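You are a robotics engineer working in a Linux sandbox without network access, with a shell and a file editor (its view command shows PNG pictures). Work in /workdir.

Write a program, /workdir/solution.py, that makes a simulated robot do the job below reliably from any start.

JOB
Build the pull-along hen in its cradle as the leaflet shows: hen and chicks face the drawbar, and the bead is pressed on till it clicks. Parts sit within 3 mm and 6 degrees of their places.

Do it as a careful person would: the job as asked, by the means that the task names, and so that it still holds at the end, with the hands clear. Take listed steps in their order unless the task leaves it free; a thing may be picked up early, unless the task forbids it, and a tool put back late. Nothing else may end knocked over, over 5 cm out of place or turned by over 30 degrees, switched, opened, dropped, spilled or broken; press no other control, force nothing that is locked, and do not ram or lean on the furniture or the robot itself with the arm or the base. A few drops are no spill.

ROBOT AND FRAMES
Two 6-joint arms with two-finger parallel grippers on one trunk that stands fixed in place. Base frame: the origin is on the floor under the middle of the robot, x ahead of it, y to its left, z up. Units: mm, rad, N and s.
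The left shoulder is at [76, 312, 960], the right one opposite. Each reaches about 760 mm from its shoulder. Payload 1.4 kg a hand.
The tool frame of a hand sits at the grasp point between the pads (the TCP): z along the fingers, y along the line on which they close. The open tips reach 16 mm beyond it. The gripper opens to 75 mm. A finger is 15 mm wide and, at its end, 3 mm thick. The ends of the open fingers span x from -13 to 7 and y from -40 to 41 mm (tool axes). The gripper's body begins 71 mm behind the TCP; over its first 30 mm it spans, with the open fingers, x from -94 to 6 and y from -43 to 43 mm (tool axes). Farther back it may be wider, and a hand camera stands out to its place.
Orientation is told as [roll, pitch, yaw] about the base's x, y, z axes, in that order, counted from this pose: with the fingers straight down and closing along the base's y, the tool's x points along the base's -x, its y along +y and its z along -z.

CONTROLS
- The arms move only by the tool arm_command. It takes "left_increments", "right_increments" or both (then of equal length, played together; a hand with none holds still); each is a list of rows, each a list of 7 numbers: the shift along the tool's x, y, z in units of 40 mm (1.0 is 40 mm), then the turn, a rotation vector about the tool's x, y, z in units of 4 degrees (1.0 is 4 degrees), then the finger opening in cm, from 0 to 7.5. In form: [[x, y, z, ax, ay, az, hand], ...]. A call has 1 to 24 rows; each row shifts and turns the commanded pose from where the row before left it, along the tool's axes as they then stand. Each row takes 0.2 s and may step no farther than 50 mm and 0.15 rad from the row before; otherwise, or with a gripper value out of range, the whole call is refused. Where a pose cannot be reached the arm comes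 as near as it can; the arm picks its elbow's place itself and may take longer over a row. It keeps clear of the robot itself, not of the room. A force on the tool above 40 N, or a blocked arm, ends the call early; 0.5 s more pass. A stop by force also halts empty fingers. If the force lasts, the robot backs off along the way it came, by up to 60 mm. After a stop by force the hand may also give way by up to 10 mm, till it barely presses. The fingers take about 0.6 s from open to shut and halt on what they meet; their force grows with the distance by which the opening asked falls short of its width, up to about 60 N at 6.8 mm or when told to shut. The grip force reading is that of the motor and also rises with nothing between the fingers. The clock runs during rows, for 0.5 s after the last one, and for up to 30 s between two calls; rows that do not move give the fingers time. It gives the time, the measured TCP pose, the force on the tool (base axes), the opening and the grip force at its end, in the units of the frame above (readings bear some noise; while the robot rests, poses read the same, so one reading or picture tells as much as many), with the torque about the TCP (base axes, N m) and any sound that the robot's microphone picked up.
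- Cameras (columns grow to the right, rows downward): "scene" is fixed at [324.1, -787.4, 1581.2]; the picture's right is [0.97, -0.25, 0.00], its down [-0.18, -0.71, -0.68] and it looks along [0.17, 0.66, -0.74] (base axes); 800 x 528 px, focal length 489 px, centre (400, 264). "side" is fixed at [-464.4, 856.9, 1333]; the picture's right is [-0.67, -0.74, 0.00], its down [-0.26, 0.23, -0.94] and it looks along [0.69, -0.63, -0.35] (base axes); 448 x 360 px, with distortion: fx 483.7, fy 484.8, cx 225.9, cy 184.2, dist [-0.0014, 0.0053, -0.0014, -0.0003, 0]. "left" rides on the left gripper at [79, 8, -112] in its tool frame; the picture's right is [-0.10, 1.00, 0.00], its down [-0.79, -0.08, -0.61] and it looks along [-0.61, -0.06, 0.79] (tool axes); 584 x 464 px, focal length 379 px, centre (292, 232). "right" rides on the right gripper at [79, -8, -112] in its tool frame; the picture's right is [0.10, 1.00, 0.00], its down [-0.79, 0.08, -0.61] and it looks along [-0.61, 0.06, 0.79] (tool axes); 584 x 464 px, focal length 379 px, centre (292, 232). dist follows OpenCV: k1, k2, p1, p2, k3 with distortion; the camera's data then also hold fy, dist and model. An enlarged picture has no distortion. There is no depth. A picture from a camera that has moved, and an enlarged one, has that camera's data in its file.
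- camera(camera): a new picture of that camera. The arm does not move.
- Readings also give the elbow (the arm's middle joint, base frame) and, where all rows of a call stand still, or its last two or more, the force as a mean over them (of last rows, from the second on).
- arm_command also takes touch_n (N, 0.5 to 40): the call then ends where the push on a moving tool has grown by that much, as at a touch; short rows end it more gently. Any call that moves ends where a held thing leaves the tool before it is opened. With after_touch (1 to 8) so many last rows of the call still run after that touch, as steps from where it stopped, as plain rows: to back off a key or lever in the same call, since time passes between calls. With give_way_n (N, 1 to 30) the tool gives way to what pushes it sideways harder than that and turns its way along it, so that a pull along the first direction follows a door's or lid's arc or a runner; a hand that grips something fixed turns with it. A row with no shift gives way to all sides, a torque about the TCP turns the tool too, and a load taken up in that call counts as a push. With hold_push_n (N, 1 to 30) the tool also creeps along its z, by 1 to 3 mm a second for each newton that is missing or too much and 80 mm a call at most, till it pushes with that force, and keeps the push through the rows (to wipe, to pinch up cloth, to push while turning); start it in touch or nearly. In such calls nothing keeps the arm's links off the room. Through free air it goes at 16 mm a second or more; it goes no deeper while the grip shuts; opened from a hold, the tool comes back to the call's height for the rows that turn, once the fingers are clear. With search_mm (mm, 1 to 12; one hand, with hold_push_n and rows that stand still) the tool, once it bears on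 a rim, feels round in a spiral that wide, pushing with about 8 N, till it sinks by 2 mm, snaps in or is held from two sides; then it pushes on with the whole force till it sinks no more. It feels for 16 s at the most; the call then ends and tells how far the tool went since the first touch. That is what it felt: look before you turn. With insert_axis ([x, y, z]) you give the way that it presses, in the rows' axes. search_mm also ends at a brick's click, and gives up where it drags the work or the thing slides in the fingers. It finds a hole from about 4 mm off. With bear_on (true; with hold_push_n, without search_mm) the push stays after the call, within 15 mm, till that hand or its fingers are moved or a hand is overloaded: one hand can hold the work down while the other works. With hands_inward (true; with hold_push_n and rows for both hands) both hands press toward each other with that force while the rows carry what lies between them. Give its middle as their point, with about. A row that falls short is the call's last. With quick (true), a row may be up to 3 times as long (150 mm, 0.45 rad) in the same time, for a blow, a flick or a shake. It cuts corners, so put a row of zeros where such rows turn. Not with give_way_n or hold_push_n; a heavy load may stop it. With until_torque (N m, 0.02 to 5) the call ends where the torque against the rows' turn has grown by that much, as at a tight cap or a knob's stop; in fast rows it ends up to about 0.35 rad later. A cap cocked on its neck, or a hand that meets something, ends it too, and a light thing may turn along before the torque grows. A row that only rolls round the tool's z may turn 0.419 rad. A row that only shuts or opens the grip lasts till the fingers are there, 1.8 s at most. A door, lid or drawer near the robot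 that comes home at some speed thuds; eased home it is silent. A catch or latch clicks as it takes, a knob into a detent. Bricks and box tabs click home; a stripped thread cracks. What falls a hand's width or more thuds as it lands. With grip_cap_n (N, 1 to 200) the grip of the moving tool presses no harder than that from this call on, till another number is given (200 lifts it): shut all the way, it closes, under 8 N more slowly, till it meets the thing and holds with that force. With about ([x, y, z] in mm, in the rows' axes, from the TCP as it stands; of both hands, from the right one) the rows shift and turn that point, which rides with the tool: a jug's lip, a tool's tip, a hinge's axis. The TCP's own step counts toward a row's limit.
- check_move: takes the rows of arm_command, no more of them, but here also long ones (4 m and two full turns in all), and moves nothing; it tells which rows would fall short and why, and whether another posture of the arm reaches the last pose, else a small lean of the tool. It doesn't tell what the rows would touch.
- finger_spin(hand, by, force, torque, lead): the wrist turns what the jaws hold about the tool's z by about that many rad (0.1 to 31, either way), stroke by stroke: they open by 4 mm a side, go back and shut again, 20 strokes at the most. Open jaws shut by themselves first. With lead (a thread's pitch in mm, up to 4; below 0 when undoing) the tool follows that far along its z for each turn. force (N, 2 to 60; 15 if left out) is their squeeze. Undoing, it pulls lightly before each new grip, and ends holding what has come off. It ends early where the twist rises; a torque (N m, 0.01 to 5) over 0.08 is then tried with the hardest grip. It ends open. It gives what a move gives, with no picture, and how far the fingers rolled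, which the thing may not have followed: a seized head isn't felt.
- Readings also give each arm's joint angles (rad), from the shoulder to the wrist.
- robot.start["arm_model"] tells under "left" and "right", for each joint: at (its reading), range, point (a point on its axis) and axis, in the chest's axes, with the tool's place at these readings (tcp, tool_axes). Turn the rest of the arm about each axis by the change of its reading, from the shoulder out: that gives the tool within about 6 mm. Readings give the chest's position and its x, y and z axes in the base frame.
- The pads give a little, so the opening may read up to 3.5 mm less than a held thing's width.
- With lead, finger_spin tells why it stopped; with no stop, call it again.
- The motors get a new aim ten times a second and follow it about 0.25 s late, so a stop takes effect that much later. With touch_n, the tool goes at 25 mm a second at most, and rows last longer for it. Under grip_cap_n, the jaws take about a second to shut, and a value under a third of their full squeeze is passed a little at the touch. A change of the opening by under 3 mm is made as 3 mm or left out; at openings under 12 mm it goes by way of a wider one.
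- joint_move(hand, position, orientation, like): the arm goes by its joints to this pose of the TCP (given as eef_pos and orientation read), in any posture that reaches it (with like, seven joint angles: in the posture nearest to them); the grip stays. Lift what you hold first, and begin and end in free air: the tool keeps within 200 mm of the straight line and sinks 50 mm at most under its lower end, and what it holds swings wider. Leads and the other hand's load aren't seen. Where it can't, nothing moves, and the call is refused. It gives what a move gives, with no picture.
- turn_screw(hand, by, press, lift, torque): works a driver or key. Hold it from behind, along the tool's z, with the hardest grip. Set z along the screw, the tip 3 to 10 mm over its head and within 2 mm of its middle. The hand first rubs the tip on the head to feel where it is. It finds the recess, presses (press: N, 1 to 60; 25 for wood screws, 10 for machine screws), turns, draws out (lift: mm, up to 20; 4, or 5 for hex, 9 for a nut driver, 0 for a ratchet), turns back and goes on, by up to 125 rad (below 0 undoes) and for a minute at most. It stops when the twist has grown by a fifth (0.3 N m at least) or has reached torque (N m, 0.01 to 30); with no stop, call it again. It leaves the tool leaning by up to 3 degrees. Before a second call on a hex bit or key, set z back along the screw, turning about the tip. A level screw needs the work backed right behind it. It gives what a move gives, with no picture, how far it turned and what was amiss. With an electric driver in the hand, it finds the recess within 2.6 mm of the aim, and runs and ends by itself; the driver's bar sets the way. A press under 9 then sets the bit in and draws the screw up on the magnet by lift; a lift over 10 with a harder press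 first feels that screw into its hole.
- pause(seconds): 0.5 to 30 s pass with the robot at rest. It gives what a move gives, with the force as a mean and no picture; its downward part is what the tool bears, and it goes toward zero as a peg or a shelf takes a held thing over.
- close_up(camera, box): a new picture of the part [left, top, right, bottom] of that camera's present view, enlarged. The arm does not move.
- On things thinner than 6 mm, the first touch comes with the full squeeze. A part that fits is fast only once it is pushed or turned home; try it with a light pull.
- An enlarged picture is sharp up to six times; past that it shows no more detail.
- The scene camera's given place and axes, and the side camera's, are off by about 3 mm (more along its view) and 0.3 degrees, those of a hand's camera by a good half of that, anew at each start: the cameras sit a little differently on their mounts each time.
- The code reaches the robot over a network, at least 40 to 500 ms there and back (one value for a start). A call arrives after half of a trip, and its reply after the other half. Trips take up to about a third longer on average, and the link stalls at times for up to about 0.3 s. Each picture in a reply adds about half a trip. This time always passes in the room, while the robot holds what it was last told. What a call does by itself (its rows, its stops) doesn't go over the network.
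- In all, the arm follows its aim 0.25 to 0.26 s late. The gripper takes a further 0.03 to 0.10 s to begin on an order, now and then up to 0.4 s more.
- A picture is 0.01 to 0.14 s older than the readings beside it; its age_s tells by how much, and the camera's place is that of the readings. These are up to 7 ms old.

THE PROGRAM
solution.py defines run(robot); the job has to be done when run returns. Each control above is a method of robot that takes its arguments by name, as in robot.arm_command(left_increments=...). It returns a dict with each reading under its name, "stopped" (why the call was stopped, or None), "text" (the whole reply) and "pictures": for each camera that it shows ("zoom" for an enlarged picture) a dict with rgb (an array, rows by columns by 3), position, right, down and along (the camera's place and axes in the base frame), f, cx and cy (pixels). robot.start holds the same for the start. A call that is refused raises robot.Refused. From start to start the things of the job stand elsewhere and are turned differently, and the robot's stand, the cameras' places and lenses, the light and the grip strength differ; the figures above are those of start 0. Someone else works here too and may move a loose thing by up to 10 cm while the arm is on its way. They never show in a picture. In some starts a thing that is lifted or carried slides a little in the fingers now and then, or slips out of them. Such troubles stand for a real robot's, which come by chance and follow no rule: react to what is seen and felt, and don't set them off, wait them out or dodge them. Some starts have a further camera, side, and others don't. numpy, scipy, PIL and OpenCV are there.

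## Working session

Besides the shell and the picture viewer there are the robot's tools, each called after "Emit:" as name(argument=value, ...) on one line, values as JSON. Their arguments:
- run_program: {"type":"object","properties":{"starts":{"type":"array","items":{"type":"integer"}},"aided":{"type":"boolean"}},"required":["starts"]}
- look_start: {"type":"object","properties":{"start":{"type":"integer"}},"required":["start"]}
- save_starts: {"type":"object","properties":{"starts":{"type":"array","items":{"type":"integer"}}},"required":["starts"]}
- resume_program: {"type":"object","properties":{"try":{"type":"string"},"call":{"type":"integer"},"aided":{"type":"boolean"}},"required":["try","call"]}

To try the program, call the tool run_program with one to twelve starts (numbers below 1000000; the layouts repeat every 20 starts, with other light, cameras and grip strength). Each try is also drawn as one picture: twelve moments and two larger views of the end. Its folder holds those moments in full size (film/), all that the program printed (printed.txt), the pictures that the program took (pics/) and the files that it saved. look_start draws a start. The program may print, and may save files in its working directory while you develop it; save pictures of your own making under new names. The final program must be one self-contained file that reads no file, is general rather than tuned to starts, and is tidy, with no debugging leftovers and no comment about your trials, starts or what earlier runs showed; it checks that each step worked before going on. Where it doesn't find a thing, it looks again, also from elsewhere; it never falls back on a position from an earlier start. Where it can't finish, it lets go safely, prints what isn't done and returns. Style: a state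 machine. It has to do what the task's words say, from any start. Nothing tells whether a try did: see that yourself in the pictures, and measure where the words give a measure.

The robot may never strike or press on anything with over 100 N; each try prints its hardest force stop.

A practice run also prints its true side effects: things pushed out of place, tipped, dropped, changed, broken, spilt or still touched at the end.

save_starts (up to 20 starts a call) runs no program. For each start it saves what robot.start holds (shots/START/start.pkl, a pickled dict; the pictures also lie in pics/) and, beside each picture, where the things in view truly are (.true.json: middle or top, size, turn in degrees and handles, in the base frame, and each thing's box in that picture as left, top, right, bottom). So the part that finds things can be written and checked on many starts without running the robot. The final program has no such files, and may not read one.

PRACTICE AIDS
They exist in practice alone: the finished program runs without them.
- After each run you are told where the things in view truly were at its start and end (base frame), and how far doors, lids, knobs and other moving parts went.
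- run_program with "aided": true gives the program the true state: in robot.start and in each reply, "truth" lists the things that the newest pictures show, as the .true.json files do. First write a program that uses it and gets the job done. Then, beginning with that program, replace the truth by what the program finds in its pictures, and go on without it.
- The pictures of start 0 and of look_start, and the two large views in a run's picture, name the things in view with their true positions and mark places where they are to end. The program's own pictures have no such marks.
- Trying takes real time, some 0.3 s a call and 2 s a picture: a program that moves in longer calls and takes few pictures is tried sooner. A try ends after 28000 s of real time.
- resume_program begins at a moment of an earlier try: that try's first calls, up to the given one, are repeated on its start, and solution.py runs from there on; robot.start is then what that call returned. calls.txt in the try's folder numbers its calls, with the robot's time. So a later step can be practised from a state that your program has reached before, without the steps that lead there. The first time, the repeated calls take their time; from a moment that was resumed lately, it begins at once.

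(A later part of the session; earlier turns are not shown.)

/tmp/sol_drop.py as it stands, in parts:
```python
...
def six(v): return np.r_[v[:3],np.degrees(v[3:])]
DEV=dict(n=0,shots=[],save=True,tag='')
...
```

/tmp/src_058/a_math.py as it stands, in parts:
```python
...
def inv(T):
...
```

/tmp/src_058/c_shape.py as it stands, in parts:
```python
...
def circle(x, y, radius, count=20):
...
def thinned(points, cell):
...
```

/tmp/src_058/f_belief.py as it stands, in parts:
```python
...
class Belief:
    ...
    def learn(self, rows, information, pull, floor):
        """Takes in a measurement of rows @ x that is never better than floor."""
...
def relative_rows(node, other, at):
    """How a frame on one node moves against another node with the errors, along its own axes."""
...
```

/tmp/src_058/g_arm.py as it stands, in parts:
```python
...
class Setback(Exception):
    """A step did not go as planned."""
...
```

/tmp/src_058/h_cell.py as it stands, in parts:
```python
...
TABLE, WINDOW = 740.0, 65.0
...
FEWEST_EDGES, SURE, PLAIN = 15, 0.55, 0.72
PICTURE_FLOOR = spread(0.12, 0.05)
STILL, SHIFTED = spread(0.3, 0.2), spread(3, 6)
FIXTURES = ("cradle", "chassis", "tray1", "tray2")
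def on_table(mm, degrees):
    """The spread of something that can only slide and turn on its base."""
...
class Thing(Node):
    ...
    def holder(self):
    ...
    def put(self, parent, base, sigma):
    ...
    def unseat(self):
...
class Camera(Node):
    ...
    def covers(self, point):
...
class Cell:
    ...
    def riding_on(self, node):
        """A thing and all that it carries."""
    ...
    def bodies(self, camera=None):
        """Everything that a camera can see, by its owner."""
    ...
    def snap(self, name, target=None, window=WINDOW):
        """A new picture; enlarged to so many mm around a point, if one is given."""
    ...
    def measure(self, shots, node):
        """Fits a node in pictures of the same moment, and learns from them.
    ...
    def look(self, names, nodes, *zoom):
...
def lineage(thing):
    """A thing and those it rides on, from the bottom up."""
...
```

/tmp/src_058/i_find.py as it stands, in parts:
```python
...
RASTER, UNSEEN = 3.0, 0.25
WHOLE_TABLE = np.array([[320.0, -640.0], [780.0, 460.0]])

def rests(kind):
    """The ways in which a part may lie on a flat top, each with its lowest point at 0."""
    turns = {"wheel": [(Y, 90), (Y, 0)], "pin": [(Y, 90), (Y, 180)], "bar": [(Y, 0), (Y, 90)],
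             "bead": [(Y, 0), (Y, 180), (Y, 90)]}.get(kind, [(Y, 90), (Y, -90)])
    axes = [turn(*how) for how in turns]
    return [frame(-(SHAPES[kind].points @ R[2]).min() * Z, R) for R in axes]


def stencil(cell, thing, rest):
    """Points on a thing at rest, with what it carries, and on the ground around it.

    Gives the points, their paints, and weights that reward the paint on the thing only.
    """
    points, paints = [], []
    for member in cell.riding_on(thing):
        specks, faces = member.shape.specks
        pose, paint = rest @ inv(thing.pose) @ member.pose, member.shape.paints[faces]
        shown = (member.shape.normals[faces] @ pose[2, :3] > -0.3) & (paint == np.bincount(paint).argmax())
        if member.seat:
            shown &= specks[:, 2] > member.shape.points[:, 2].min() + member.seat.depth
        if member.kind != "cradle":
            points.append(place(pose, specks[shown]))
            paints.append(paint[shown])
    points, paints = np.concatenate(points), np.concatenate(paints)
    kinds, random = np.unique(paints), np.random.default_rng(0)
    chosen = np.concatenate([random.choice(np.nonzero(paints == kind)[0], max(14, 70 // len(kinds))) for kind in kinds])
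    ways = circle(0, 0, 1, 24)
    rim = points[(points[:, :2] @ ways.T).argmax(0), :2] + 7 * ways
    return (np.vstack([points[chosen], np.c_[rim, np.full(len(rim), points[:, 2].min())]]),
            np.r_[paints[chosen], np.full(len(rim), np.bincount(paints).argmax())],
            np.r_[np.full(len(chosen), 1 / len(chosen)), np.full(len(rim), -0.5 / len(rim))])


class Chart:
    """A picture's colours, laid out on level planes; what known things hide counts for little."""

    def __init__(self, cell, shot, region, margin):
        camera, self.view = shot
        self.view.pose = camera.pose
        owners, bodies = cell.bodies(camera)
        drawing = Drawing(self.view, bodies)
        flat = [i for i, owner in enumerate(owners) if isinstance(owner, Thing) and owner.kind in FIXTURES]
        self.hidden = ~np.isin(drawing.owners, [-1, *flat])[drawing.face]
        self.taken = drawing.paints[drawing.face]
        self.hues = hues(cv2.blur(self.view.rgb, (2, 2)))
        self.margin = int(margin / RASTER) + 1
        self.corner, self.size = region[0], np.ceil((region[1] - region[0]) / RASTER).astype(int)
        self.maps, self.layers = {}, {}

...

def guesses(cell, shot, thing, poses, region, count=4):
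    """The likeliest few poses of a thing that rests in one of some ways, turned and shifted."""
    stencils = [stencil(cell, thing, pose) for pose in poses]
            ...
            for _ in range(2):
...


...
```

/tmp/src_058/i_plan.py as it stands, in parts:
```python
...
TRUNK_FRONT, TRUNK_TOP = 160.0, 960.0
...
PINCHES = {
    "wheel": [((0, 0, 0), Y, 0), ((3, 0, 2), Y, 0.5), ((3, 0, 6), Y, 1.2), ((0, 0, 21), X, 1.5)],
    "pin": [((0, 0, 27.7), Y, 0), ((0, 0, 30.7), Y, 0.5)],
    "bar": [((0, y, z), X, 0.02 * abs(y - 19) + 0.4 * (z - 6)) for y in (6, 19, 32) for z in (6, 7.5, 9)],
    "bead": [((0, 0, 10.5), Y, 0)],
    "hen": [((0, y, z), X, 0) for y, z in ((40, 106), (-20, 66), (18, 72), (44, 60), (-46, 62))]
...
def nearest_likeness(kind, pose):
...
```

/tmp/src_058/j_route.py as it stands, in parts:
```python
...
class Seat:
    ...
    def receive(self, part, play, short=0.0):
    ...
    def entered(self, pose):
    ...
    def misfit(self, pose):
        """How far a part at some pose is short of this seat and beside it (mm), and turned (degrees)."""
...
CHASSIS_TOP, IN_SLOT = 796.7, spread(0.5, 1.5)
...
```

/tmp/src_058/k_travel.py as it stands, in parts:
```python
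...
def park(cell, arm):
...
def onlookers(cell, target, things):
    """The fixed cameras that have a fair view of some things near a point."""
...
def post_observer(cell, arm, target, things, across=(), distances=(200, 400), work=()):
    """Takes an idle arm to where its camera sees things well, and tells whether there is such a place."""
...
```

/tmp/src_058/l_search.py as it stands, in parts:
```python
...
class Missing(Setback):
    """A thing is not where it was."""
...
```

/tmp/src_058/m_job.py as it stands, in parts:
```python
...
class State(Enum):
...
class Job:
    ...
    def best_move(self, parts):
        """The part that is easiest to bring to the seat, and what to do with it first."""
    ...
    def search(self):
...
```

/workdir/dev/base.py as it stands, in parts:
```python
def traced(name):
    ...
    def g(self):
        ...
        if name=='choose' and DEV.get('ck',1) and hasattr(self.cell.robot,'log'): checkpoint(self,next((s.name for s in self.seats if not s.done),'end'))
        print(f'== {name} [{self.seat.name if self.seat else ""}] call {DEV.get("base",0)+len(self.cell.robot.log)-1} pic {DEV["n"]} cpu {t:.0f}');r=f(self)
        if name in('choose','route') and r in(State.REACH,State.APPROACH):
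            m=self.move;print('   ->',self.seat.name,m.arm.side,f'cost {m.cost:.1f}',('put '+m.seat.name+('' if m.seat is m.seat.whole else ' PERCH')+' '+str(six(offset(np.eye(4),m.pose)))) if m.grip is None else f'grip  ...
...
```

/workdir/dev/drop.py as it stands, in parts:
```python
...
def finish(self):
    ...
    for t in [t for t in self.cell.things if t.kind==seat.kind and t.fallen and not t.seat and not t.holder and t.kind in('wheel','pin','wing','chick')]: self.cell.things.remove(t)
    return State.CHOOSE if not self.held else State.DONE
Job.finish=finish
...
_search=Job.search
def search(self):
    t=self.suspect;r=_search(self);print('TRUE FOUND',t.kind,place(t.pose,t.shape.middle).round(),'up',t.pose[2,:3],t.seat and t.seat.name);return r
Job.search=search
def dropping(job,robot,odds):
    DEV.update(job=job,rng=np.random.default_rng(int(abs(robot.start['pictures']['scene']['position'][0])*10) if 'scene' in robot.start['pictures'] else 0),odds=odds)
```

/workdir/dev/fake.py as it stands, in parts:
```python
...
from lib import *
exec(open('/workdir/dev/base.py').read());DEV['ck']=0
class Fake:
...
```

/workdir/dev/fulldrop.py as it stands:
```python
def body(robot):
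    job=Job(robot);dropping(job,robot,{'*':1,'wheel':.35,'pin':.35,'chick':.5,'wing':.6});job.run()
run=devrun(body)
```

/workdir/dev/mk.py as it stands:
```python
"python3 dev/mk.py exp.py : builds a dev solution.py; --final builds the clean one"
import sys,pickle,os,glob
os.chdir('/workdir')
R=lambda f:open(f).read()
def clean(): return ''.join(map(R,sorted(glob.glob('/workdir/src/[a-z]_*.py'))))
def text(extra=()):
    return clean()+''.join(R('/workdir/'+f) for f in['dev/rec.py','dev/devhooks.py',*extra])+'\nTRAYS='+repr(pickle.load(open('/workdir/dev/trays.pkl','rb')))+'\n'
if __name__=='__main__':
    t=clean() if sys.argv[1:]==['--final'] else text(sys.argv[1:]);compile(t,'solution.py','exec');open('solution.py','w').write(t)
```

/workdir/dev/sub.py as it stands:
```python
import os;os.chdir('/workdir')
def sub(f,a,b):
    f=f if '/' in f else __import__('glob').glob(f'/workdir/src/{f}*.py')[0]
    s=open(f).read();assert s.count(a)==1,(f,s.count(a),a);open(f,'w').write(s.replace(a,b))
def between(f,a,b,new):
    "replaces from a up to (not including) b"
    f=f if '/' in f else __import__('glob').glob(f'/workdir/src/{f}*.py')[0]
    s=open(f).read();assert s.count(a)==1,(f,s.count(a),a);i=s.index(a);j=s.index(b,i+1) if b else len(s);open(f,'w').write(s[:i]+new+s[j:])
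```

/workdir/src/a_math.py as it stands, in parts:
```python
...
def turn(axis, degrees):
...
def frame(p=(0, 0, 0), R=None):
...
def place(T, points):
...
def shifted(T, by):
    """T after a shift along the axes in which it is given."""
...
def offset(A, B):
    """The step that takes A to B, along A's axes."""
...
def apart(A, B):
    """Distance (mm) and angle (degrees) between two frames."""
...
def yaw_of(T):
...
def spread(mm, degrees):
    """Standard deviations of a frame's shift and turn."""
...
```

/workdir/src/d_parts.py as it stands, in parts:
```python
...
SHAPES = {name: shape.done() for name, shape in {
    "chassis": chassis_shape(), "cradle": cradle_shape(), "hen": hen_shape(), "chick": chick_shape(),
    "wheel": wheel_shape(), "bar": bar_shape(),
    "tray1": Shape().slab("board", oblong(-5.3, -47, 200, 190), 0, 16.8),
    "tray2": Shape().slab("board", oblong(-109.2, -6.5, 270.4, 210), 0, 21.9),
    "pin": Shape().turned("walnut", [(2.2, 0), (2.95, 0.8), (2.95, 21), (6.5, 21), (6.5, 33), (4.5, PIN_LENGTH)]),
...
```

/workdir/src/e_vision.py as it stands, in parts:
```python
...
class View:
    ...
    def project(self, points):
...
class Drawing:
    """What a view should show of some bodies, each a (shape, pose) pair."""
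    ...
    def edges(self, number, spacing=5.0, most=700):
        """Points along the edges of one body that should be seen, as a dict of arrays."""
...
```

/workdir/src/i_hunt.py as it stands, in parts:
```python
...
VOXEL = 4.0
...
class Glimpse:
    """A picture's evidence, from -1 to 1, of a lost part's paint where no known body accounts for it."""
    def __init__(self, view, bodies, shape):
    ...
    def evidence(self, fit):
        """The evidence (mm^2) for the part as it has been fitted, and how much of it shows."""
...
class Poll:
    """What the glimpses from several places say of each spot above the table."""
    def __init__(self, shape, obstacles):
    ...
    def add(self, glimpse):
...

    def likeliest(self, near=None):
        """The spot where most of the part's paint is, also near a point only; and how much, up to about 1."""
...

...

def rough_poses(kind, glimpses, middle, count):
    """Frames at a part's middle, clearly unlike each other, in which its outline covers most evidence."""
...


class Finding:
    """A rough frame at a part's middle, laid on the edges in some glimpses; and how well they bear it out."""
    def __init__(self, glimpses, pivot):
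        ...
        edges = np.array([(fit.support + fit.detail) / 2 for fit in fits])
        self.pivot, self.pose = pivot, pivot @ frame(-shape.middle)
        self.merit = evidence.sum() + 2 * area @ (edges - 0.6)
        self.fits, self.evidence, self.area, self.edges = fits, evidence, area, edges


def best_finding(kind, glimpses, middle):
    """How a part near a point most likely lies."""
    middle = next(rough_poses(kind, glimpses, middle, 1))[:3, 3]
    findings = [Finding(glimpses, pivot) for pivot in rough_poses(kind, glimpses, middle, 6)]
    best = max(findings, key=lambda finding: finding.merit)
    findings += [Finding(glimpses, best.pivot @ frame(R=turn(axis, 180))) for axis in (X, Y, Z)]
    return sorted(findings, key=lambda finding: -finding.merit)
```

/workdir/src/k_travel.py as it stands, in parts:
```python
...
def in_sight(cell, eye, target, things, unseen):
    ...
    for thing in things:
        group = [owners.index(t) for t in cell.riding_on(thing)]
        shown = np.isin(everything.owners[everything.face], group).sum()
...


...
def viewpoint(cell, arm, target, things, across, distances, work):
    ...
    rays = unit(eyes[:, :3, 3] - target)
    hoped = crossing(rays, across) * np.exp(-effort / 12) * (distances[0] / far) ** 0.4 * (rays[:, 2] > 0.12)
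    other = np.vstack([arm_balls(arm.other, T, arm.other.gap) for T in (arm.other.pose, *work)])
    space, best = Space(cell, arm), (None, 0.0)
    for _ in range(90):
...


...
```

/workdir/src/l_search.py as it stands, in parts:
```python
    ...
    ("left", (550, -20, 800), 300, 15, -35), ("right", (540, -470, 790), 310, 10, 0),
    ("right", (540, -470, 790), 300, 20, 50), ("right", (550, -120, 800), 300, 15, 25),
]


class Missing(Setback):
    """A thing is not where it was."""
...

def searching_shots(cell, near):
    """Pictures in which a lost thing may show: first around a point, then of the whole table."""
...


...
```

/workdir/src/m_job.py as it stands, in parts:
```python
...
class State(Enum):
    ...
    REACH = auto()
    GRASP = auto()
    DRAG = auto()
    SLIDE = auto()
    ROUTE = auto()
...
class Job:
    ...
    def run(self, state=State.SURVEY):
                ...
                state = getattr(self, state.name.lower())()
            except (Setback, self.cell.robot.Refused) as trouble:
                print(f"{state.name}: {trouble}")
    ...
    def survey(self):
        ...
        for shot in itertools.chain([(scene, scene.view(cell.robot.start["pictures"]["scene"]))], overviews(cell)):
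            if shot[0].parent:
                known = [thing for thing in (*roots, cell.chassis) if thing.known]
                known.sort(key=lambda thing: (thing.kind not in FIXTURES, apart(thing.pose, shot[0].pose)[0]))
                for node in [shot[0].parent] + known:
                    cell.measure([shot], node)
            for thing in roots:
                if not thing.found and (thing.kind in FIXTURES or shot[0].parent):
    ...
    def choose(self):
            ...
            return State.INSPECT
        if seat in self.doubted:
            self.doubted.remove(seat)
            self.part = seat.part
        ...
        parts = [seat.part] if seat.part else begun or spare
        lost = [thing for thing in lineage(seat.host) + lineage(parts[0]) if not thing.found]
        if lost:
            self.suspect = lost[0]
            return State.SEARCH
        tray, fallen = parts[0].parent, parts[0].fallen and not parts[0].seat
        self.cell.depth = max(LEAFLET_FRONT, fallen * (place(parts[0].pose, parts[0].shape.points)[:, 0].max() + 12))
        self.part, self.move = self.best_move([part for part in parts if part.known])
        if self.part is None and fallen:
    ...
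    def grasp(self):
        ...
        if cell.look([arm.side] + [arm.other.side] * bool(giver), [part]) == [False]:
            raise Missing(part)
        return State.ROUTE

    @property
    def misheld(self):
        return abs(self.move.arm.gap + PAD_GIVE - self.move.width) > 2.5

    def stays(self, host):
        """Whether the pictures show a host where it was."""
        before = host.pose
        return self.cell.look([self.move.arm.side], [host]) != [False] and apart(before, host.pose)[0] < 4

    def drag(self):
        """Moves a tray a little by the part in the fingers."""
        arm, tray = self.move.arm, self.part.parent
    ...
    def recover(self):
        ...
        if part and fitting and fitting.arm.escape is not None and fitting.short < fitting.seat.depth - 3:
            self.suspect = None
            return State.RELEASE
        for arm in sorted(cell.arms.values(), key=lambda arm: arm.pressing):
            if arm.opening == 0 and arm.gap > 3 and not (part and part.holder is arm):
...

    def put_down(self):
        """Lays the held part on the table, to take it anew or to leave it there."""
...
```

```bash
cd /workdir && for s in 41 42; do grep -v "^    #" runs/058_start$s/log.txt | grep -B9 "^Traceback" | cut -c1-170; done; for r in 056_start35 058_start40; do grep -m1 "   found" runs/$r/log.txt | cut -c1-400; sed -n '1,/== choose/p' runs/$r/log.txt | grep bead | cut -c1-150 | head -12; done; grep -n "held\b" src/g_arm.py | head; sed -n 60,190p src/g_arm.py
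```

```text
   in hand [-2.36 -0.18  1.23 -0.03  0.24 -0.01] gap 10.8 width 12.0
== route [comb] call 2120 pic 1153 cpu 911
   -> comb left cost 9.0 grip w 9.9 dir [0.65 0.39 0.66] MEET
== reach [comb] call 2120 pic 1153 cpu 911
== grasp [comb] call 2128 pic 1155 cpu 913
   in hand [-0.4   0.15 -0.35 -0.35 -0.02 -0.21] gap 9.2 width 9.9
== route [comb] call 2141 pic 1159 cpu 914
   -> comb left cost 1.2 put comb [0. 0. 0. 0. 0. 0.]
== approach [comb] call 2141 pic 1159 cpu 914
Traceback (most recent call last):
CHECKPOINT 1780 comb
== choose [comb] call 1780 pic 837 cpu 1185
   -> comb right cost 5.0 grip w 37.8 dir [ 0.86 -0.05 -0.51]
== reach [comb] call 1780 pic 837 cpu 1186
== grasp [comb] call 1784 pic 838 cpu 1187
   in hand [0. 0. 0. 0. 0. 0.] gap 36.6 width 37.8
== route [comb] call 1793 pic 840 cpu 1188
   -> comb right cost 2.9 put comb [0. 0. 0. 0. 0. 0.]
== approach [comb] call 1793 pic 840 cpu 1188
Traceback (most recent call last):

    @property
    def pose(self):
        return nudged(self.read @ self._model(self.q, self.play)[0], self.belief.x[self.flex])

    def rows(self):
        rows = np.zeros((6, len(self.belief.x)))
        rows[:, self.index], rows[:, self.flex] = self._model(self.q, self.play)[1], twists(self.pose)
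        return rows

    def pose_at(self, q):
        return self.chain.tool(q) @ self._model(q, 0.0)[0]

    def reading_for(self, T, play=0.0, rounds=3):
        read = T
        for _ in range(rounds):
            read = T @ inv(self._model(self.chain.solve(read)[0], play)[0])
        return read

    def solve(self, T):
        """Joint readings for a true pose, and the room left to the arm's limits."""
        return self.chain.solve(self.reading_for(T, rounds=2))

    def reach(self, tools):
        """The same, more roughly, for many poses at once."""
        x = self.belief.x[self.index]
        foot = frame(self.chain.foot)
        lean = nudged(foot, x[24:30] + [0, 0, 0, 0, FOOT_TILT, 0]) @ inv(foot)
        return self.chain.solve(inv(lean) @ tools, x[6:12] + JOINT_SAG)

    def _send(self, steps, **options):
        rows = [[*(step / ROW_UNITS), self.opening / 10] for step in steps]
        reply = self.robot.arm_command(**{self.side + "_increments": rows}, **options)
        self.note(reply)
        self.other.note(reply)
        self.heard += reply["text"]
        if reply["stopped"] or "would meet" in reply["text"]:
            self.aim, self.pressing = self.read, False
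            self._bend(np.zeros(6), 2.0)
            raise Setback(f"the {self.side} arm was stopped: {reply['stopped'] or 'too near the robot'}")

    def _bend(self, torque, doubt):
        """The links bend under the joints' torque, which the readings do not show."""
        self.belief.fade(self.flex, 0, FLEX_DOUBT * doubt)
        self.belief.x[self.flex] = offset(self.chain.tool(self.q), self.chain.tool(self.q - torque * LINK_GIVE))

    def drive(self, readings, pace=30.0, pressing=False):
        """Moves through poses given as readings, by at most pace mm a row, and comes to rest.

        Each joint is led by its friction. The next move makes up for a share of what this one
        misses, unless the tool is pressing.
        """
        postures = self.chain.solve(np.array(readings))[0]
        leads = np.diff(postures, axis=0, prepend=[self.q]).clip(-JOINT_FRICTION, JOINT_FRICTION)
        here, steps = self.aim, []
        for goal in map(self.chain.tool, postures + leads):
            distance, angle = apart(here, goal)
            count = int(max(1, np.ceil(max(distance / pace, angle / min(8.0, pace / 4 + 0.5)))))
            way = [between(here, goal, k / count) for k in range(count + 1)]
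            steps += [offset(a, b) for a, b in zip(way, way[1:])]
            here = goal
        share = 0.0 if pressing else np.interp(apart(self.aim, here)[0], (10, 100), (0.35, 0.7))
        steps += [np.zeros(6)]
        for first in range(0, len(steps), 24):
            self._send(steps[first:first + 24])
        self.aim = nudged(here, share * offset(self.chain.tool(postures[-1]), self.read))
        self.pressing = pressing
        self._bend(np.zeros(6), 3.0 * pressing)

    def go(self, *poses, **how):
        """Moves in straight lines, taking up the play of the first joint."""
        headings = np.diff([self.q[0] - self.play] + [self.solve(T)[0][0] for T in poses])
        plays = np.clip(2 * headings, -JOINT_PLAY, JOINT_PLAY)
        self.drive([self.reading_for(T, play) for T, play in zip(poses, plays)], **how)

    def miss(self, T, point=(0, 0, 0)):
        """How far a point on the tool is from where it would be at T."""
        return place(self.pose, point) - place(T, point)

    def settle(self, T, within, point=(0, 0, 0), axes=None):
        """Goes to a pose until it lands near enough along some axes, asking less each time."""
        axes = T[:3, :3] if axes is None else axes
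        for slack in np.linspace(1, 3.5, 10):
            if self.force > self.idle_force + BLOCKED:
                self.pressing = True
                raise Setback(f"the {self.side} hand has met something")
            if np.linalg.norm(self.miss(T, point) @ axes / within) < slack and apart(self.pose, T)[1] < 1.2 * slack:
                return
            self.go(T, pace=5)
        raise Setback(f"the {self.side} hand does not get to its place")

    def press(self, T, force, point=(0, 0, 0), pace=6.0):
        """Aims beyond a pose by as much as the joints give when a point on the tool exerts a force."""
        q = self.chain.solve(self.reading_for(T, self.play))[0]
        points, axes, read = self.chain.joints(q)
        torque = np.cross(axes, place(read, point) - points) @ force
        self.drive([self.chain.tool(q + torque / JOINT_STIFFNESS + torque * LINK_GIVE)], pace=pace, pressing=True)
        self._bend(torque, 3.0 + np.linalg.norm(force))

    def relax(self):
        """Stops pressing."""
        if self.pressing:
            self.drive([self.reading_for(self.pose, self.play)])

    def get_clear(self):
        """Stops pressing and leaves close quarters by the way noted on entering them."""
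        self.relax()
        escape, self.escape = self.escape, None
        if escape is not None:
            self.go(shifted(self.pose, escape), pace=6)

    def spread_to(self, opening):
        self.opening = float(np.clip(opening, 0, WIDE_OPEN))
        self._send([np.zeros(6)], grip_cap_n=200)

    def shut(self, force):
        self.opening = 0.0
        self._send([np.zeros(6)], grip_cap_n=force)
        self._send([np.zeros(6)] * 2)grep: runs/056_start35/log.txt: No such file or directory
sed: can't read runs/056_start35/log.txt: No such file or directory
```

```bash
cd /workdir/dev && python3 - <<'E'
from sub import *
f='/workdir/src/i_hunt.py'
between(f,"        self.pivot, self.pose = pivot,",None,'''        self.pivot, self.pose = pivot, pivot @ frame(-shape.middle)
        self.merit = evidence.sum() + 2 * area @ (edges - 0.6)
        self.sureness = self.merit / (area.sum() + 1) * (np.sum(area > 0.15 * shape.radius ** 2) > 1)


def best_finding(kind, glimpses, middle, possible, hunches=()):
    """How a part near a point most likely lies, of the poses that are possible; None if there is none."""
    middle = next(rough_poses(kind, glimpses, middle, 1))[:3, 3]
    pivots = [*rough_poses(kind, glimpses, middle, 7), *(pose @ frame(SHAPES[kind].middle) for pose in hunches)]
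    best = None
    for _ in range(2):
        findings = [best, *(Finding(glimpses, pivot) for pivot in pivots)]
        best = max((each for each in findings if each and possible(each.pose)), key=lambda each: each.merit, default=None)
        pivots = [best.pivot @ frame(R=turn(axis, 180)) for axis in (X, Y, Z) if best]
    return best
''')
f='/workdir/src/i_find.py'
between(f,"def rests(kind)","def stencil","")
between(f,"def guesses(",None,'''def guesses(cell, shot, thing, count=4):
    """The likeliest few poses of a thing that stands on the table, turned and shifted."""
    rest = frame((CHASSIS_TOP if thing.kind == "cradle" else TABLE) * Z)
    points, paints, weights = stencil(cell, thing, rest)
    reach = np.linalg.norm(points[:, :2], axis=1).max()
    chart, peaks = Chart(cell, shot, reach), []
    for yaw in np.linspace(0, 360, int(np.clip(reach / 2, 18, 72)), endpoint=False):
        scores = chart.scores(points @ turn(Z, yaw).T, paints, weights)
        for _ in range(2):
            i, j = np.unravel_index(scores.argmax(), scores.shape)
            peaks.append((scores[i, j], frame([*(chart.corner + RASTER * np.array([i, j])), 0], turn(Z, yaw)) @ rest))
            scores[max(i - 12, 0):i + 13, max(j - 12, 0):j + 13] = 0
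    chosen = []
    for score, pose in sorted(peaks, key=lambda peak: -peak[0]):
        if score < max(0.4, 0.75 * max(peak[0] for peak in peaks)) or len(chosen) == count:
            break
        gaps = [apart(other @ nearest_likeness(thing.kind, inv(other) @ pose), pose) for other in chosen]
        if all(mm > 20 or degrees > 35 for mm, degrees in gaps):
            chosen.append(pose)
    return chosen


def find(cell, shot, thing):
    """Looks all over one picture for a thing that stands on the table, and checks each guess in an enlarged one."""

    def fit_at(pose, close_up):
        thing.found = True
        thing.put(None, pose, np.zeros(6))
        fit = cell.fit(close_up, thing, spread(4, [2, 2, 5]), blind=True)
        thing.found = False
        return fit

    def merit(fit):
        return (fit.count >= 2 * FEWEST_EDGES and min(fit.support, fit.sureness) > 0.68) * (fit.support + 2 * fit.detail)

    middle = thing.shape.middle
    for guess in guesses(cell, shot, thing):
        close_up = cell.snap(shot[0].name, place(guess, middle), thing.shape.radius + 30)
        fit = fit_at(guess, close_up)
        if fit.support > 0.3:
            at = np.r_[place(fit.pose, middle)[:2], place(guess, middle)[2]]
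            fit = max((fit_at(frame(at, turn(Z, yaw_of(fit.pose) + more)) @ frame(-middle), close_up) for more in (0, 180)),
                      key=merit)
        if merit(fit):
            thing.found = True
            thing.put(None, fit.start, on_table(40, 20))
            cell.belief.learn(relative_rows(thing, shot[0], fit.start), fit.information, fit.pull, PICTURE_FLOOR)
            break
    return thing.found
''')
sub(f,"def __init__(self, cell, shot, region, margin):","def __init__(self, cell, shot, margin):")
sub(f,"region[0], np.ceil((region[1] - region[0]) / RASTER)","WHOLE_TABLE[0], np.ceil((WHOLE_TABLE[1] - WHOLE_TABLE[0]) / RASTER)")
sub('k_',"group = [owners.index(t) for t in cell.riding_on(thing)]","group = [i for i, owner in enumerate(owners) if owner in cell.riding_on(thing)]")
sub('k_',"""* (rays[:, 2] > 0.12)
""","""* (rays[:, 2] > 0.12)
    hoped *= tools[:, 2, 3] > TABLE + 2 * max((t.shape.radius for t in cell.things if t.kind in PINCHES and not t.known), default=0)
""")
sub('l_','''    ("right", (540, -470, 790), 300, 20, 50), ("right", (550, -120, 800), 300, 15, 25),
]
''','''    ("right", (540, -470, 790), 300, 20, 50), ("right", (550, -120, 800), 300, 15, 25),
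]
QUARTERS = np.array([(430, -100, 760.0), (680, -100, 760), (490, 220, 760), (530, -450, 760)])
LIKELY, CERTAIN = 0.5, 0.8
''')
between('l_',"def searching_shots",None,'''def take_bearings(cell, shot):
    """Learns where a hand's camera is from its fingers and from the things on the table."""
    known = [thing for thing in cell.things if thing.known and (thing.parent is None or thing is cell.chassis)]
    known.sort(key=lambda thing: (thing.kind not in FIXTURES, apart(thing.pose, shot[0].pose)[0]))
    for node in [shot[0].parent] + known:
        cell.measure([shot], node)
    return shot


def idle_arms(cell, point):
    """The arms with empty hands, the nearer to a point first."""
    return sorted((arm for arm in cell.arms.values() if len(cell.riding_on(arm)) == 1),
                  key=lambda arm: np.linalg.norm(arm.chain.foot - point))


def views_around(cell, point):
    """Wide pictures of the table around a point."""
    across = [X, Y]
    for arm in idle_arms(cell, point):
        if post_observer(cell, arm, point, [], across, (300, 420)):
            across.append(cell.cameras[arm.side].pose[:3, 3] - point)
            yield take_bearings(cell, cell.snap(arm.side))
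        else:
            park(cell, arm)
    yield cell.snap("scene", point, 230)


def glimpse_of(cell, shot, part):
    camera, view = shot
    view.pose = camera.pose
    return Glimpse(view, [body for owner, body in zip(*cell.bodies(camera)) if owner is not part], part.shape)


def study(cell, part, hunches=()):
    """Looks from several sides at where a part seems to be, and gives the way it most likely lies there."""
    spot, obstacles = place(part.pose, part.shape.middle), cell.obstacles(cell.riding_on(part))

    def possible(pose):
        points = place(pose, part.shape.cloud)
        height = points[:, 2].min() - TABLE
        return part.holder or height > -5 and min(height, obstacles.fine.query(points)[0].min()) < 7

    eyes = [cell.cameras[name].pose[:3, 3] for name in ([part.holder.side] if part.holder else onlookers(cell, spot, [part]))]
    for arm in idle_arms(cell, spot):
        nearest = 170 + 1.5 * part.shape.radius
        if post_observer(cell, arm, spot, [part], [eye - spot for eye in eyes], (nearest, nearest + 170)):
            eyes.append(cell.cameras[arm.side].pose[:3, 3])
            cell.look([arm.side], [arm, *(thing for thing in cell.things if thing.kind in FIXTURES[1:] and thing.known)])
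    names = [side for side in cell.arms if cell.cameras[side].covers(spot)] + onlookers(cell, spot, [part])[:1]
    glimpses = [glimpse_of(cell, cell.snap(name, spot, 1.3 * part.shape.radius + 30), part) for name in names]
    return best_finding(part.kind, glimpses, spot, possible, hunches) if len(glimpses) > 1 else None


def search_for(cell, thing, near, seat):
    """Looks for a thing, first near a point and also in a seat, until it is found or every view has been tried."""
    poll, best = Poll(thing.shape, cell.obstacles()), None
    for point in [near] * (near is not None) + sorted(QUARTERS, key=lambda at: np.linalg.norm(at - thing.pose[:3, 3])):
        for shot in views_around(cell, point):
            if seat:
                thing.found = True
                seat.receive(thing, IN_SLOT)
                if cell.measure([shot], thing):
                    return True
                thing.unseat()
                thing.found = False
            if not thing.fallen and find(cell, shot, thing):
                return True
            poll.add(glimpse_of(cell, shot, thing))
        for spot in poll.likeliest(2 * (thing.kind in PINCHES), point):
            thing.put(None, frame(spot - thing.shape.middle), STILL)
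            thing.found = True
            try:
                finding = study(cell, thing)
            finally:
                thing.found = False
            if finding and finding.sureness > (best.sureness if best else LIKELY):
                best = finding
            if best and best.sureness > CERTAIN:
                break
        if best and best.sureness > CERTAIN:
            break
    if best:
        thing.put(None, best.pose, SHIFTED)
    thing.found = best is not None
    return thing.found
''')
f='/workdir/src/i_hunt.py'
between(f,"    def likeliest(self","def rough_poses",'''    def likeliest(self, count, near):
        """Some spots, not given before, where much of the part's paint is; those near a point count for more."""
        total = sum(np.minimum(votes, 1.2 * votes) for votes in map(np.float32, self.votes.values()))
        filled, size = np.clip(total / 1.2, 0, 1) ** 2, 0.35 * self.shape.radius
        skin = thinned(self.shape.cloud, VOXEL) - self.shape.middle
        whole = np.exp(-(skin ** 2).sum(1) / size ** 2 / 2).sum() / (2.5 * size / VOXEL) ** 3
        amount = gaussian_filter(filled, size / VOXEL, mode="constant", truncate=2.5) / whole
        amount /= 1 + (np.linalg.norm(self.spots - near, axis=-1) / 200) ** 2
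        for _ in range(count):
            if (amount * self.hope).max() > 0.2:
                spot = self.spots.reshape(-1, 3)[(amount * self.hope).argmax()]
                self.hope[np.linalg.norm(self.spots - spot, axis=-1) < 0.6 * self.shape.radius + 15] *= 0.25
                yield spot


''')
between('m_',"            if shot[0].parent:\n                known","        return State.CHOOSE",'''            if shot[0].parent:
                take_bearings(cell, shot)
            for thing in roots:
                if not thing.found and (thing.kind in FIXTURES or shot[0].parent):
                    find(cell, shot, thing)
''')
sub('m_','''        lost = [thing for thing in lineage(seat.host) + lineage(parts[0]) if not thing.found]
        if lost:
            self.suspect = lost[0]
            return State.SEARCH
''','')
sub('m_','''        if seat in self.doubted:
''','''        self.suspect = next((thing for thing in self.cell.things if not thing.found), None)
        if self.suspect:
            return State.SEARCH
        if seat in self.doubted:
''')
sub('m_',"self.best_move([part for part in parts if part.known])","self.best_move(parts)")
between('m_',"    def search(self):","    def put_down",'''    def search(self):
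        """Finds a lost thing. A part may turn out to be in the seat that it came from, or was bound for."""
        cell, thing, self.suspect = self.cell, self.suspect, None
        thing = thing.parent if thing is cell.chassis else thing
        seat, before = thing.seat, thing.pose
        near = np.minimum(place(before, thing.shape.middle), [np.inf, np.inf, CHASSIS_TOP]) if before[0, 3] > TRUNK_FRONT else None
        if seat:
            seat.done = False
        thing.unseat()
        thing.found, thing.fallen = False, thing.handled
        if not search_for(cell, thing, near, seat):
            self.setbacks[self.seat] += 3
            raise Setback(f"the {thing.kind} is nowhere to be seen")
        for seat in {thing.origin, self.seat} - {None}:
            if seat.kind == thing.kind and not (thing.seat or seat.part) and seat.entered(thing.pose):
                short, _, degrees = seat.misfit(thing.pose)
                if degrees < 12:
                    seat.receive(thing, SHIFTED, short)
        self.vouched = thing if apart(before, thing.pose)[0] < 3 else None
        return State.CHOOSE

''')
E
grep -n "origin" ../src/*.py | grep -v origins
```

```text
../src/a_math.py:104:    """Turns a small step along T's own axes into a twist about the origin."""
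../src/h_cell.py:29:        self.seat = self.origin = None
../src/h_cell.py:68:            self.seat.part, self.seat, self.origin = None, None, self.seat
../src/i_find.py:55:            view, origin = self.view, [*(self.corner - self.margin * RASTER), level * RASTER]
../src/i_find.py:57:            plane = inv(view.pose)[:3] @ np.column_stack([[0, RASTER, 0, 0], [RASTER, 0, 0, 0], [*origin, 1]])
../src/m_job.py:630:        for seat in {thing.origin, self.seat} - {None}:
../src/m_job.py:647:        part.origin, self.suspect, arm.escape = None, part, 50 * Z
```

```bash
cd /workdir/dev && python3 - <<'E'
from sub import *
between('m_',"        for seat in {thing.origin, self.seat} - {None}:","        self.vouched = thing if",'''        for seat in (seat for seat in (thing.origin, self.seat) if seat and seat.kind == thing.kind):
            short, aside, degrees = seat.misfit(thing.pose)
            if short < seat.depth and aside < 4 and degrees < 12 and not (thing.seat or seat.part):
                seat.receive(thing, SHIFTED, short)
                self.doubted |= {seat} & {self.seat}
''')
sub('m_','''            raise Missing(part)
        return State.ROUTE

    @property
    def misheld''','''            raise Missing(part)
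        return State.EXAMINE if part.fallen and not (giver or seat) else State.ROUTE

    def examine(self):
        """Sees afresh how the part lies in the hand."""
        part = self.held
        arm, finding = part.holder, study(self.cell, part, [part.pose])
        if finding and finding.sureness > LIKELY:
            part.put(arm, inv(arm.pose) @ finding.pose, spread(1.5, 3))
            self.cell.look([arm.side, arm.other.side], [part], finding.pivot[:3, 3], part.shape.radius + 30)
        return State.ROUTE

    @property
    def misheld''')
sub('m_','''    GRASP = auto()
''','''    GRASP = auto()
    EXAMINE = auto()
''')
sub('m_','''            self.suspect = None
            return State.ROUTE
        return State.SEARCH''','''            suspect, self.suspect = self.suspect, None
            return State.EXAMINE if suspect is part else State.ROUTE
        return State.SEARCH''')
sub('m_',"except (Setback, self.cell.robot.Refused) as trouble:","except (Setback, self.cell.robot.Refused, ArithmeticError, LookupError, ValueError) as trouble:")
f='/workdir/dev/drop.py'
sub(f,"    return State.CHOOSE if not self.held","""    for t in [t for t in self.cell.things if not t.known]:
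        self.cell.things.remove(t)
        if t.kind!=seat.kind: return State.DONE
    return State.CHOOSE if not self.held""")
open('/workdir/dev/base.py','a').write('''_study=study
def study(cell,part,*a):
    t=time.process_time();spot=place(part.pose,part.shape.middle);DEV['finds']=[];r=_study(cell,part,*a)
    far=lambda a,b:apart(a.pose@nearest_likeness(part.kind,inv(a.pose)@b.pose),b.pose)[1]>20
    print('TRUE STUDY',part.kind,'held' if part.holder else '',spot.round(),'pic',DEV['n'],r and f"-> {r.pivot[:3,3].round()} up {r.pose[2,:3]} sure {r.sureness:.2f} rival {max([f.merit/r.merit for f in DEV['finds'] if far(r,f)] or [0]):.2f}"+(f" moved {six(offset(part.pose,r.pose@inv(nearest_likeness(part.kind,inv(part.pose)@r.pose))))}" if part.holder else ''),f'cpu {time.process_time()-t:.0f}')
    if DEV['finds']:
        G=DEV['glimpses'];F=r or max(DEV['finds'],key=lambda f:f.merit);tiles=[]
        for g in G:
            v=g.view;c=F.pivot[:3,3];p=v.project(c);k=75/(v.f/place(inv(v.pose),c)[2]*(1.15*g.shape.radius+6));M=np.array([[k,0,75-k*p[0]],[0,k,75-k*p[1]]])
            im=cv2.warpAffine(cv2.GaussianBlur((255*(np.clip(v.rgb,0,255)/255)**.8).astype(np.uint8),(0,0),.4/abs(k)),M,(150,150));B=g.bodies+[(g.shape,F.pose)]
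            for q in Drawing(v,B,[len(B)-1],g.backdrop).edges(len(B)-1,4/abs(k),3000)['pixel']: cv2.circle(im,tuple(np.round((M@np.r_[q,1])*16).astype(int)),3,(255,0,255),-1,cv2.LINE_AA,4)
            tiles.append(im)
        im=np.hstack((tiles+[tiles[0]*0]*3)[:3]);cv2.putText(im,f"{DEV['n']} {r.sureness if r else -9:.2f}",(2,12),0,.45,(255,255,0));cv2.imwrite(f'study_{DEV["n"]:04d}.png',im[...,::-1])
    return r
_Fi=Finding.__init__
def Fi(self,glimpses,pivot):
    _Fi(self,glimpses,pivot);DEV['finds'].append(self);DEV['glimpses']=glimpses
Finding.__init__=Fi
''')
sub('/workdir/dev/base.py',"r=f(self)\n","r=loud(f,self)\n")
s=open('/workdir/dev/base.py').read();open('/workdir/dev/base.py','w').write('''def loud(f,self):
    try: return f(self)
    except (ArithmeticError,LookupError,ValueError):
        import traceback;traceback.print_exc(file=sys.stdout);raise
'''+s)
E
cat dr.py fake.py | head -80; cat fk
```

```text
"dr.py RUN: compact story of the drops"
import sys,glob,re
for d in sorted(glob.glob(f'/workdir/runs/{sys.argv[1]}*')):
    print(d.split('/')[-1]);last=None;seat=None;line=[]
    def flush():
        out=[]
        for k,x in line:
            if out and out[-1][1]==x: out[-1][2]+=1
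            else: out.append([k,x,1])
        if out: print(f' [{seat}] '+' | '.join(f"{k} {x}"+(f' x{n}' if n>1 else '') for k,x,n in out)[:int(sys.argv[2]) if len(sys.argv)>2 else 420]+(' ..FAIL' if out[-1][1]=='FAIL' else ' ..ok'))
        line.clear()
    for l in open(d+'/log.txt').read().split('\n'):
        m=re.match(r'== (\w+) \[(.*)\] call (\d+) pic (\d+)',l)
        if m:
            last=m
            if m[2]!=seat: flush();seat=m[2]
            if m[1] in('slide','put_down'): line.append((m[3],m[1].upper()))
        elif l.startswith('TRUE DROP'): line.append((last[3],'drop'+re.sub(r'[. ]+',' ',l[l.index('['):l.index(']')+1])))
        elif l.startswith('TRUE FOUND'): line.append(('','found'+re.sub(r'[. ]+',' ',l[l.index('['):l.index(']')+1])))
        elif l.startswith('TRUE FAILED'): line.append(('','FAIL'))
        elif re.match(r'[A-Z_]+: ',l) and 'in practice' not in l: line.append((last[3],re.sub(r'the \w+ (is |was )?','',l)[:42]))
    flush()
"offline dry run: perfect robot, no pictures"
from lib import *
exec(open('/workdir/dev/base.py').read());DEV['ck']=0
class Fake:
    class Refused(Exception): pass
    def __init__(s,st):
        s.start=pickle.load(open(f'/workdir/shots/{st}/start.pkl','rb'));s.G=TRAYS[tuple(truth(st)['walnut drawbar'][0]['centre'][:2])]
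        s.r={k:v for k,v in s.start.items() if k!='pictures'};s.r['stopped']=None;s.r['text']='';s.rows=0;s.calls=0
    def arm_command(s,**k):
        s.calls+=1
        for h in('left','right'):
            rows=k.get(h+'_increments')
            if not rows: continue
            T=frame(s.r[h+'_eef_pos'],Rotation.from_euler('xyz',s.r[h+'_orientation']).as_matrix()@HAND_DOWN)
            for r in rows:
                d=np.array(r[:6])*ROW_UNITS;assert np.linalg.norm(d[:3])<=50 and np.linalg.norm(d[3:])<=.15;T=nudged(T,d);s.rows+=1
            s.r[h+'_eef_pos']=T[:3,3];s.r[h+'_orientation']=Rotation.from_matrix(T[:3,:3]@HAND_DOWN).as_euler('xyz')
            if rows[-1][6]>0: s.r[h+'_finger_gap']=rows[-1][6]*10
            elif k.get('grip_cap_n')==200: s.r[h+'_finger_gap']=0
            elif 'grip_cap_n' in k: s.r[h+'_finger_gap']=(JOB.move.width or 41)-1.7
        return dict(s.r)
Cell.look=lambda s,n,nodes,*z:[True]*len(nodes)
import lib
lib.doubt_between=lambda *a:np.zeros((6,6))
JOINT_FRICTION[:]=0
def fpress(self,T,force,point=(0,0,0),pace=6): self.go(T,pressing=True);self.heard+='snap' if JOB.fitting and JOB.fitting.short<.5 else ''
Arm.press=fpress
def survey(self):
    G=self.cell.robot.robot.G;T=dict(cradle=frame([550.2,-100.1,796.7]),tray1=np.array(G[0]),tray2=np.array(G[1]),bar=np.array(G[2]),bead=frame([*G[3],740]))
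    for t in self.cell.things:
        if t.parent is None: t.put(None,T[t.kind],STILL);t.found=True
    Cell.snap=lambda *a:None
    list(overviews(self.cell));return State.CHOOSE
Job.survey=survey
def skip(job,name):
    survey(job)
    for s in job.seats:
        if s.name==name: return
        p=next(p for p in job.cell.things if p.kind==s.kind and p.seat not in job.seats);p.unseat();s.receive(p,SEATED);s.done=True
def noisy(job,seed):
    rng=np.random.default_rng(seed);b=job.cell.belief
    for a in job.cell.arms.values(): b.x[a.index]=.8*rng.normal(0,np.sqrt(np.diag(b.P))[a.index])
    def look(s,n,nodes,*z):
        for t in nodes:
            if getattr(t,'holder',None) and not (job.fitting and job.fitting.arm.escape is not None):
                big=rng.random()<.06;d=rng.normal(0,spread([2,0,2],[0,7,0]) if big else spread([.3,.1,.3],[.2,.5,.2]))
                if big: print('   SLIDE',six(d))
                t.base=nudged(PINCH_POINT,d)@inv(PINCH_POINT)@t.base
        return [True]*len(nodes)
    Cell.look=look
    def check(self,_c=Job.__dict__.get('plain_check',Job.check)):
        p=self.part
        if rng.random()<(.25 if p.kind in PRESSED_BY else .06) and p.seat is p.seat.whole:
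            print('   SPOIL',p.kind);p.seat.receive(p,SEATED,4)
        return _c(self)
    Job.plain_check=Job.__dict__.get('plain_check',Job.check);Job.check=check
if __name__=="__main__":
  FROM=os.environ.get('FROM');DEV['until']=os.environ.get('UNTIL');DEV['stop']=int(os.environ.get('STOP',0))cat: fk: Is a directory
```

```bash
cd /workdir && python3 dev/mk.py dev/base.py dev/drop.py dev/fulldrop.py && python3 -m pyflakes solution.py 2>/dev/null | head
```

```text
(no output)
```

Emit:
run_program(starts=[41,42], aided=true)

```text
start 41: the program ran to its end; ended at 2815 s after 1434 calls; force stops 0; side effects: none; picture: runs/059_start41/film.png
truly, at the start (base frame, mm): red wheel middle [579.0, 276.0, 773.0], turned -85.0 degrees; walnut linchpin middle [502.0, 295.0, 763.0], turned -85.0 degrees; red wheel middle [586.0, 182.0, 773.0], turned -85.0 degrees; walnut linchpin middle [506.0, 247.0, 763.0], turned -85.0 degrees; red wheel middle [649.0, 281.0, 773.0], turned -85.0 degrees; walnut linchpin middle [510.0, 199.0, 763.0], turned -85.0 degrees; red wheel middle [656.0, 188.0, 773.0], turned -85.0 degrees; walnut linchpin middle [514.0, 151.0, 763.0], turned -85.0 degrees; walnut drawbar middle [379.0, 311.0, 745.0], turned -60.0 degrees; wooden hen middle [657.0, -399.0, 816.0], turned -88.0 degrees; walnut wing middle [507.0, -401.0, 764.0], turned -88.0 degrees; walnut wing middle [510.0, -477.0, 764.0], turned -88.0 degrees; red comb middle [505.0, -335.0, 768.0], turned -88.0 degrees; teal tail feather middle [579.0, -327.0, 786.0], turned -88.0 degrees; orange tail feather middle [582.0, -400.0, 784.0], turned -88.0 degrees; blue tail feather middle [584.0, -474.0, 776.0], turned -88.0 degrees
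truly, at the end (base frame, mm): red wheel middle [508.0, -208.0, 785.0], turned -90.0 degrees; walnut linchpin middle [487.0, 7.0, 792.0], turned -105.0 degrees; red wheel middle [590.0, -208.0, 785.0], turned -90.0 degrees; walnut linchpin middle [611.0, 8.0, 791.0], turned -77.0 degrees; red wheel middle [591.0, 8.0, 785.0], turned -90.0 degrees; walnut linchpin middle [487.0, -209.0, 790.0], turned 93.0 degrees; red wheel middle [508.0, 8.0, 785.0], turned -90.0 degrees; walnut linchpin middle [611.0, -208.0, 790.0], turned -138.0 degrees; walnut drawbar middle [550.0, 74.0, 802.0], turned -91.0 degrees; wooden hen middle [604.0, -394.0, 803.0], turned -95.0 degrees; walnut wing middle [507.0, -401.0, 764.0], turned -88.0 degrees; walnut wing middle [510.0, -477.0, 764.0], turned -88.0 degrees; red comb middle [505.0, -335.0, 768.0], turned -88.0 degrees; teal tail feather middle [582.0, -324.0, 787.0], turned -88.0 degrees; orange tail feather middle [579.0, -403.0, 784.0], turned -88.0 degrees; blue tail feather middle [584.0, -474.0, 776.0], turned -88.0 degrees

start 42: the program ran to its end; ended at 4665 s after 2223 calls; force stops 1, the hardest at 60 N; side effects: toy bead on the floor; picture: runs/059_start42/film.png
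truly, at the start (base frame, mm): red wheel middle [633.0, 325.0, 773.0], turned -89.0 degrees; walnut linchpin middle [558.0, 349.0, 763.0], turned -89.0 degrees; red wheel middle [636.0, 232.0, 773.0], turned -89.0 degrees; walnut linchpin middle [559.0, 301.0, 763.0], turned -89.0 degrees; red wheel middle [703.0, 327.0, 773.0], turned -89.0 degrees; walnut linchpin middle [560.0, 253.0, 763.0], turned -89.0 degrees; red wheel middle [706.0, 233.0, 773.0], turned -89.0 degrees; walnut linchpin middle [561.0, 205.0, 763.0], turned -89.0 degrees; walnut drawbar middle [451.0, 236.0, 745.0], turned -91.0 degrees; wooden hen middle [633.0, -471.0, 816.0], turned -94.0 degrees; walnut wing middle [483.0, -458.0, 764.0], turned -94.0 degrees; walnut wing middle [478.0, -534.0, 764.0], turned -94.0 degrees; red comb middle [488.0, -392.0, 768.0], turned -94.0 degrees; teal tail feather middle [563.0, -391.0, 786.0], turned -94.0 degrees; orange tail feather middle [558.0, -464.0, 784.0], turned -94.0 degrees; blue tail feather middle [553.0, -538.0, 776.0], turned -94.0 degrees
truly, at the end (base frame, mm): red wheel middle [505.0, -208.0, 785.0], turned 89.0 degrees; walnut linchpin middle [613.0, 7.0, 791.0], turned 44.0 degrees; red wheel middle [590.0, -209.0, 785.0], turned -91.0 degrees; walnut linchpin middle [486.0, -207.0, 790.0], turned 48.0 degrees; red wheel middle [594.0, 7.0, 785.0], turned -91.0 degrees; walnut linchpin middle [490.0, 8.0, 790.0], turned -91.0 degrees; red wheel middle [510.0, 8.0, 785.0], turned -91.0 degrees; walnut linchpin middle [611.0, -209.0, 790.0], turned -65.0 degrees; walnut drawbar middle [553.0, 74.0, 802.0], turned -92.0 degrees; wooden hen middle [551.0, -28.0, 850.0], turned -91.0 degrees; walnut wing middle [566.0, -32.0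, 843.0], turned -91.0 degrees; walnut wing middle [535.0, -32.0, 843.0], turned -91.0 degrees; red comb middle [676.0, -241.0, 745.0], turned -12.0 degrees; teal tail feather middle [550.0, -46.0, 898.0], turned -91.0 degrees; orange tail feather middle [550.0, -69.0, 896.0], turned -91.0 degrees; blue tail feather middle [707.0, -350.0, 745.0], turned -73.0 degrees
```

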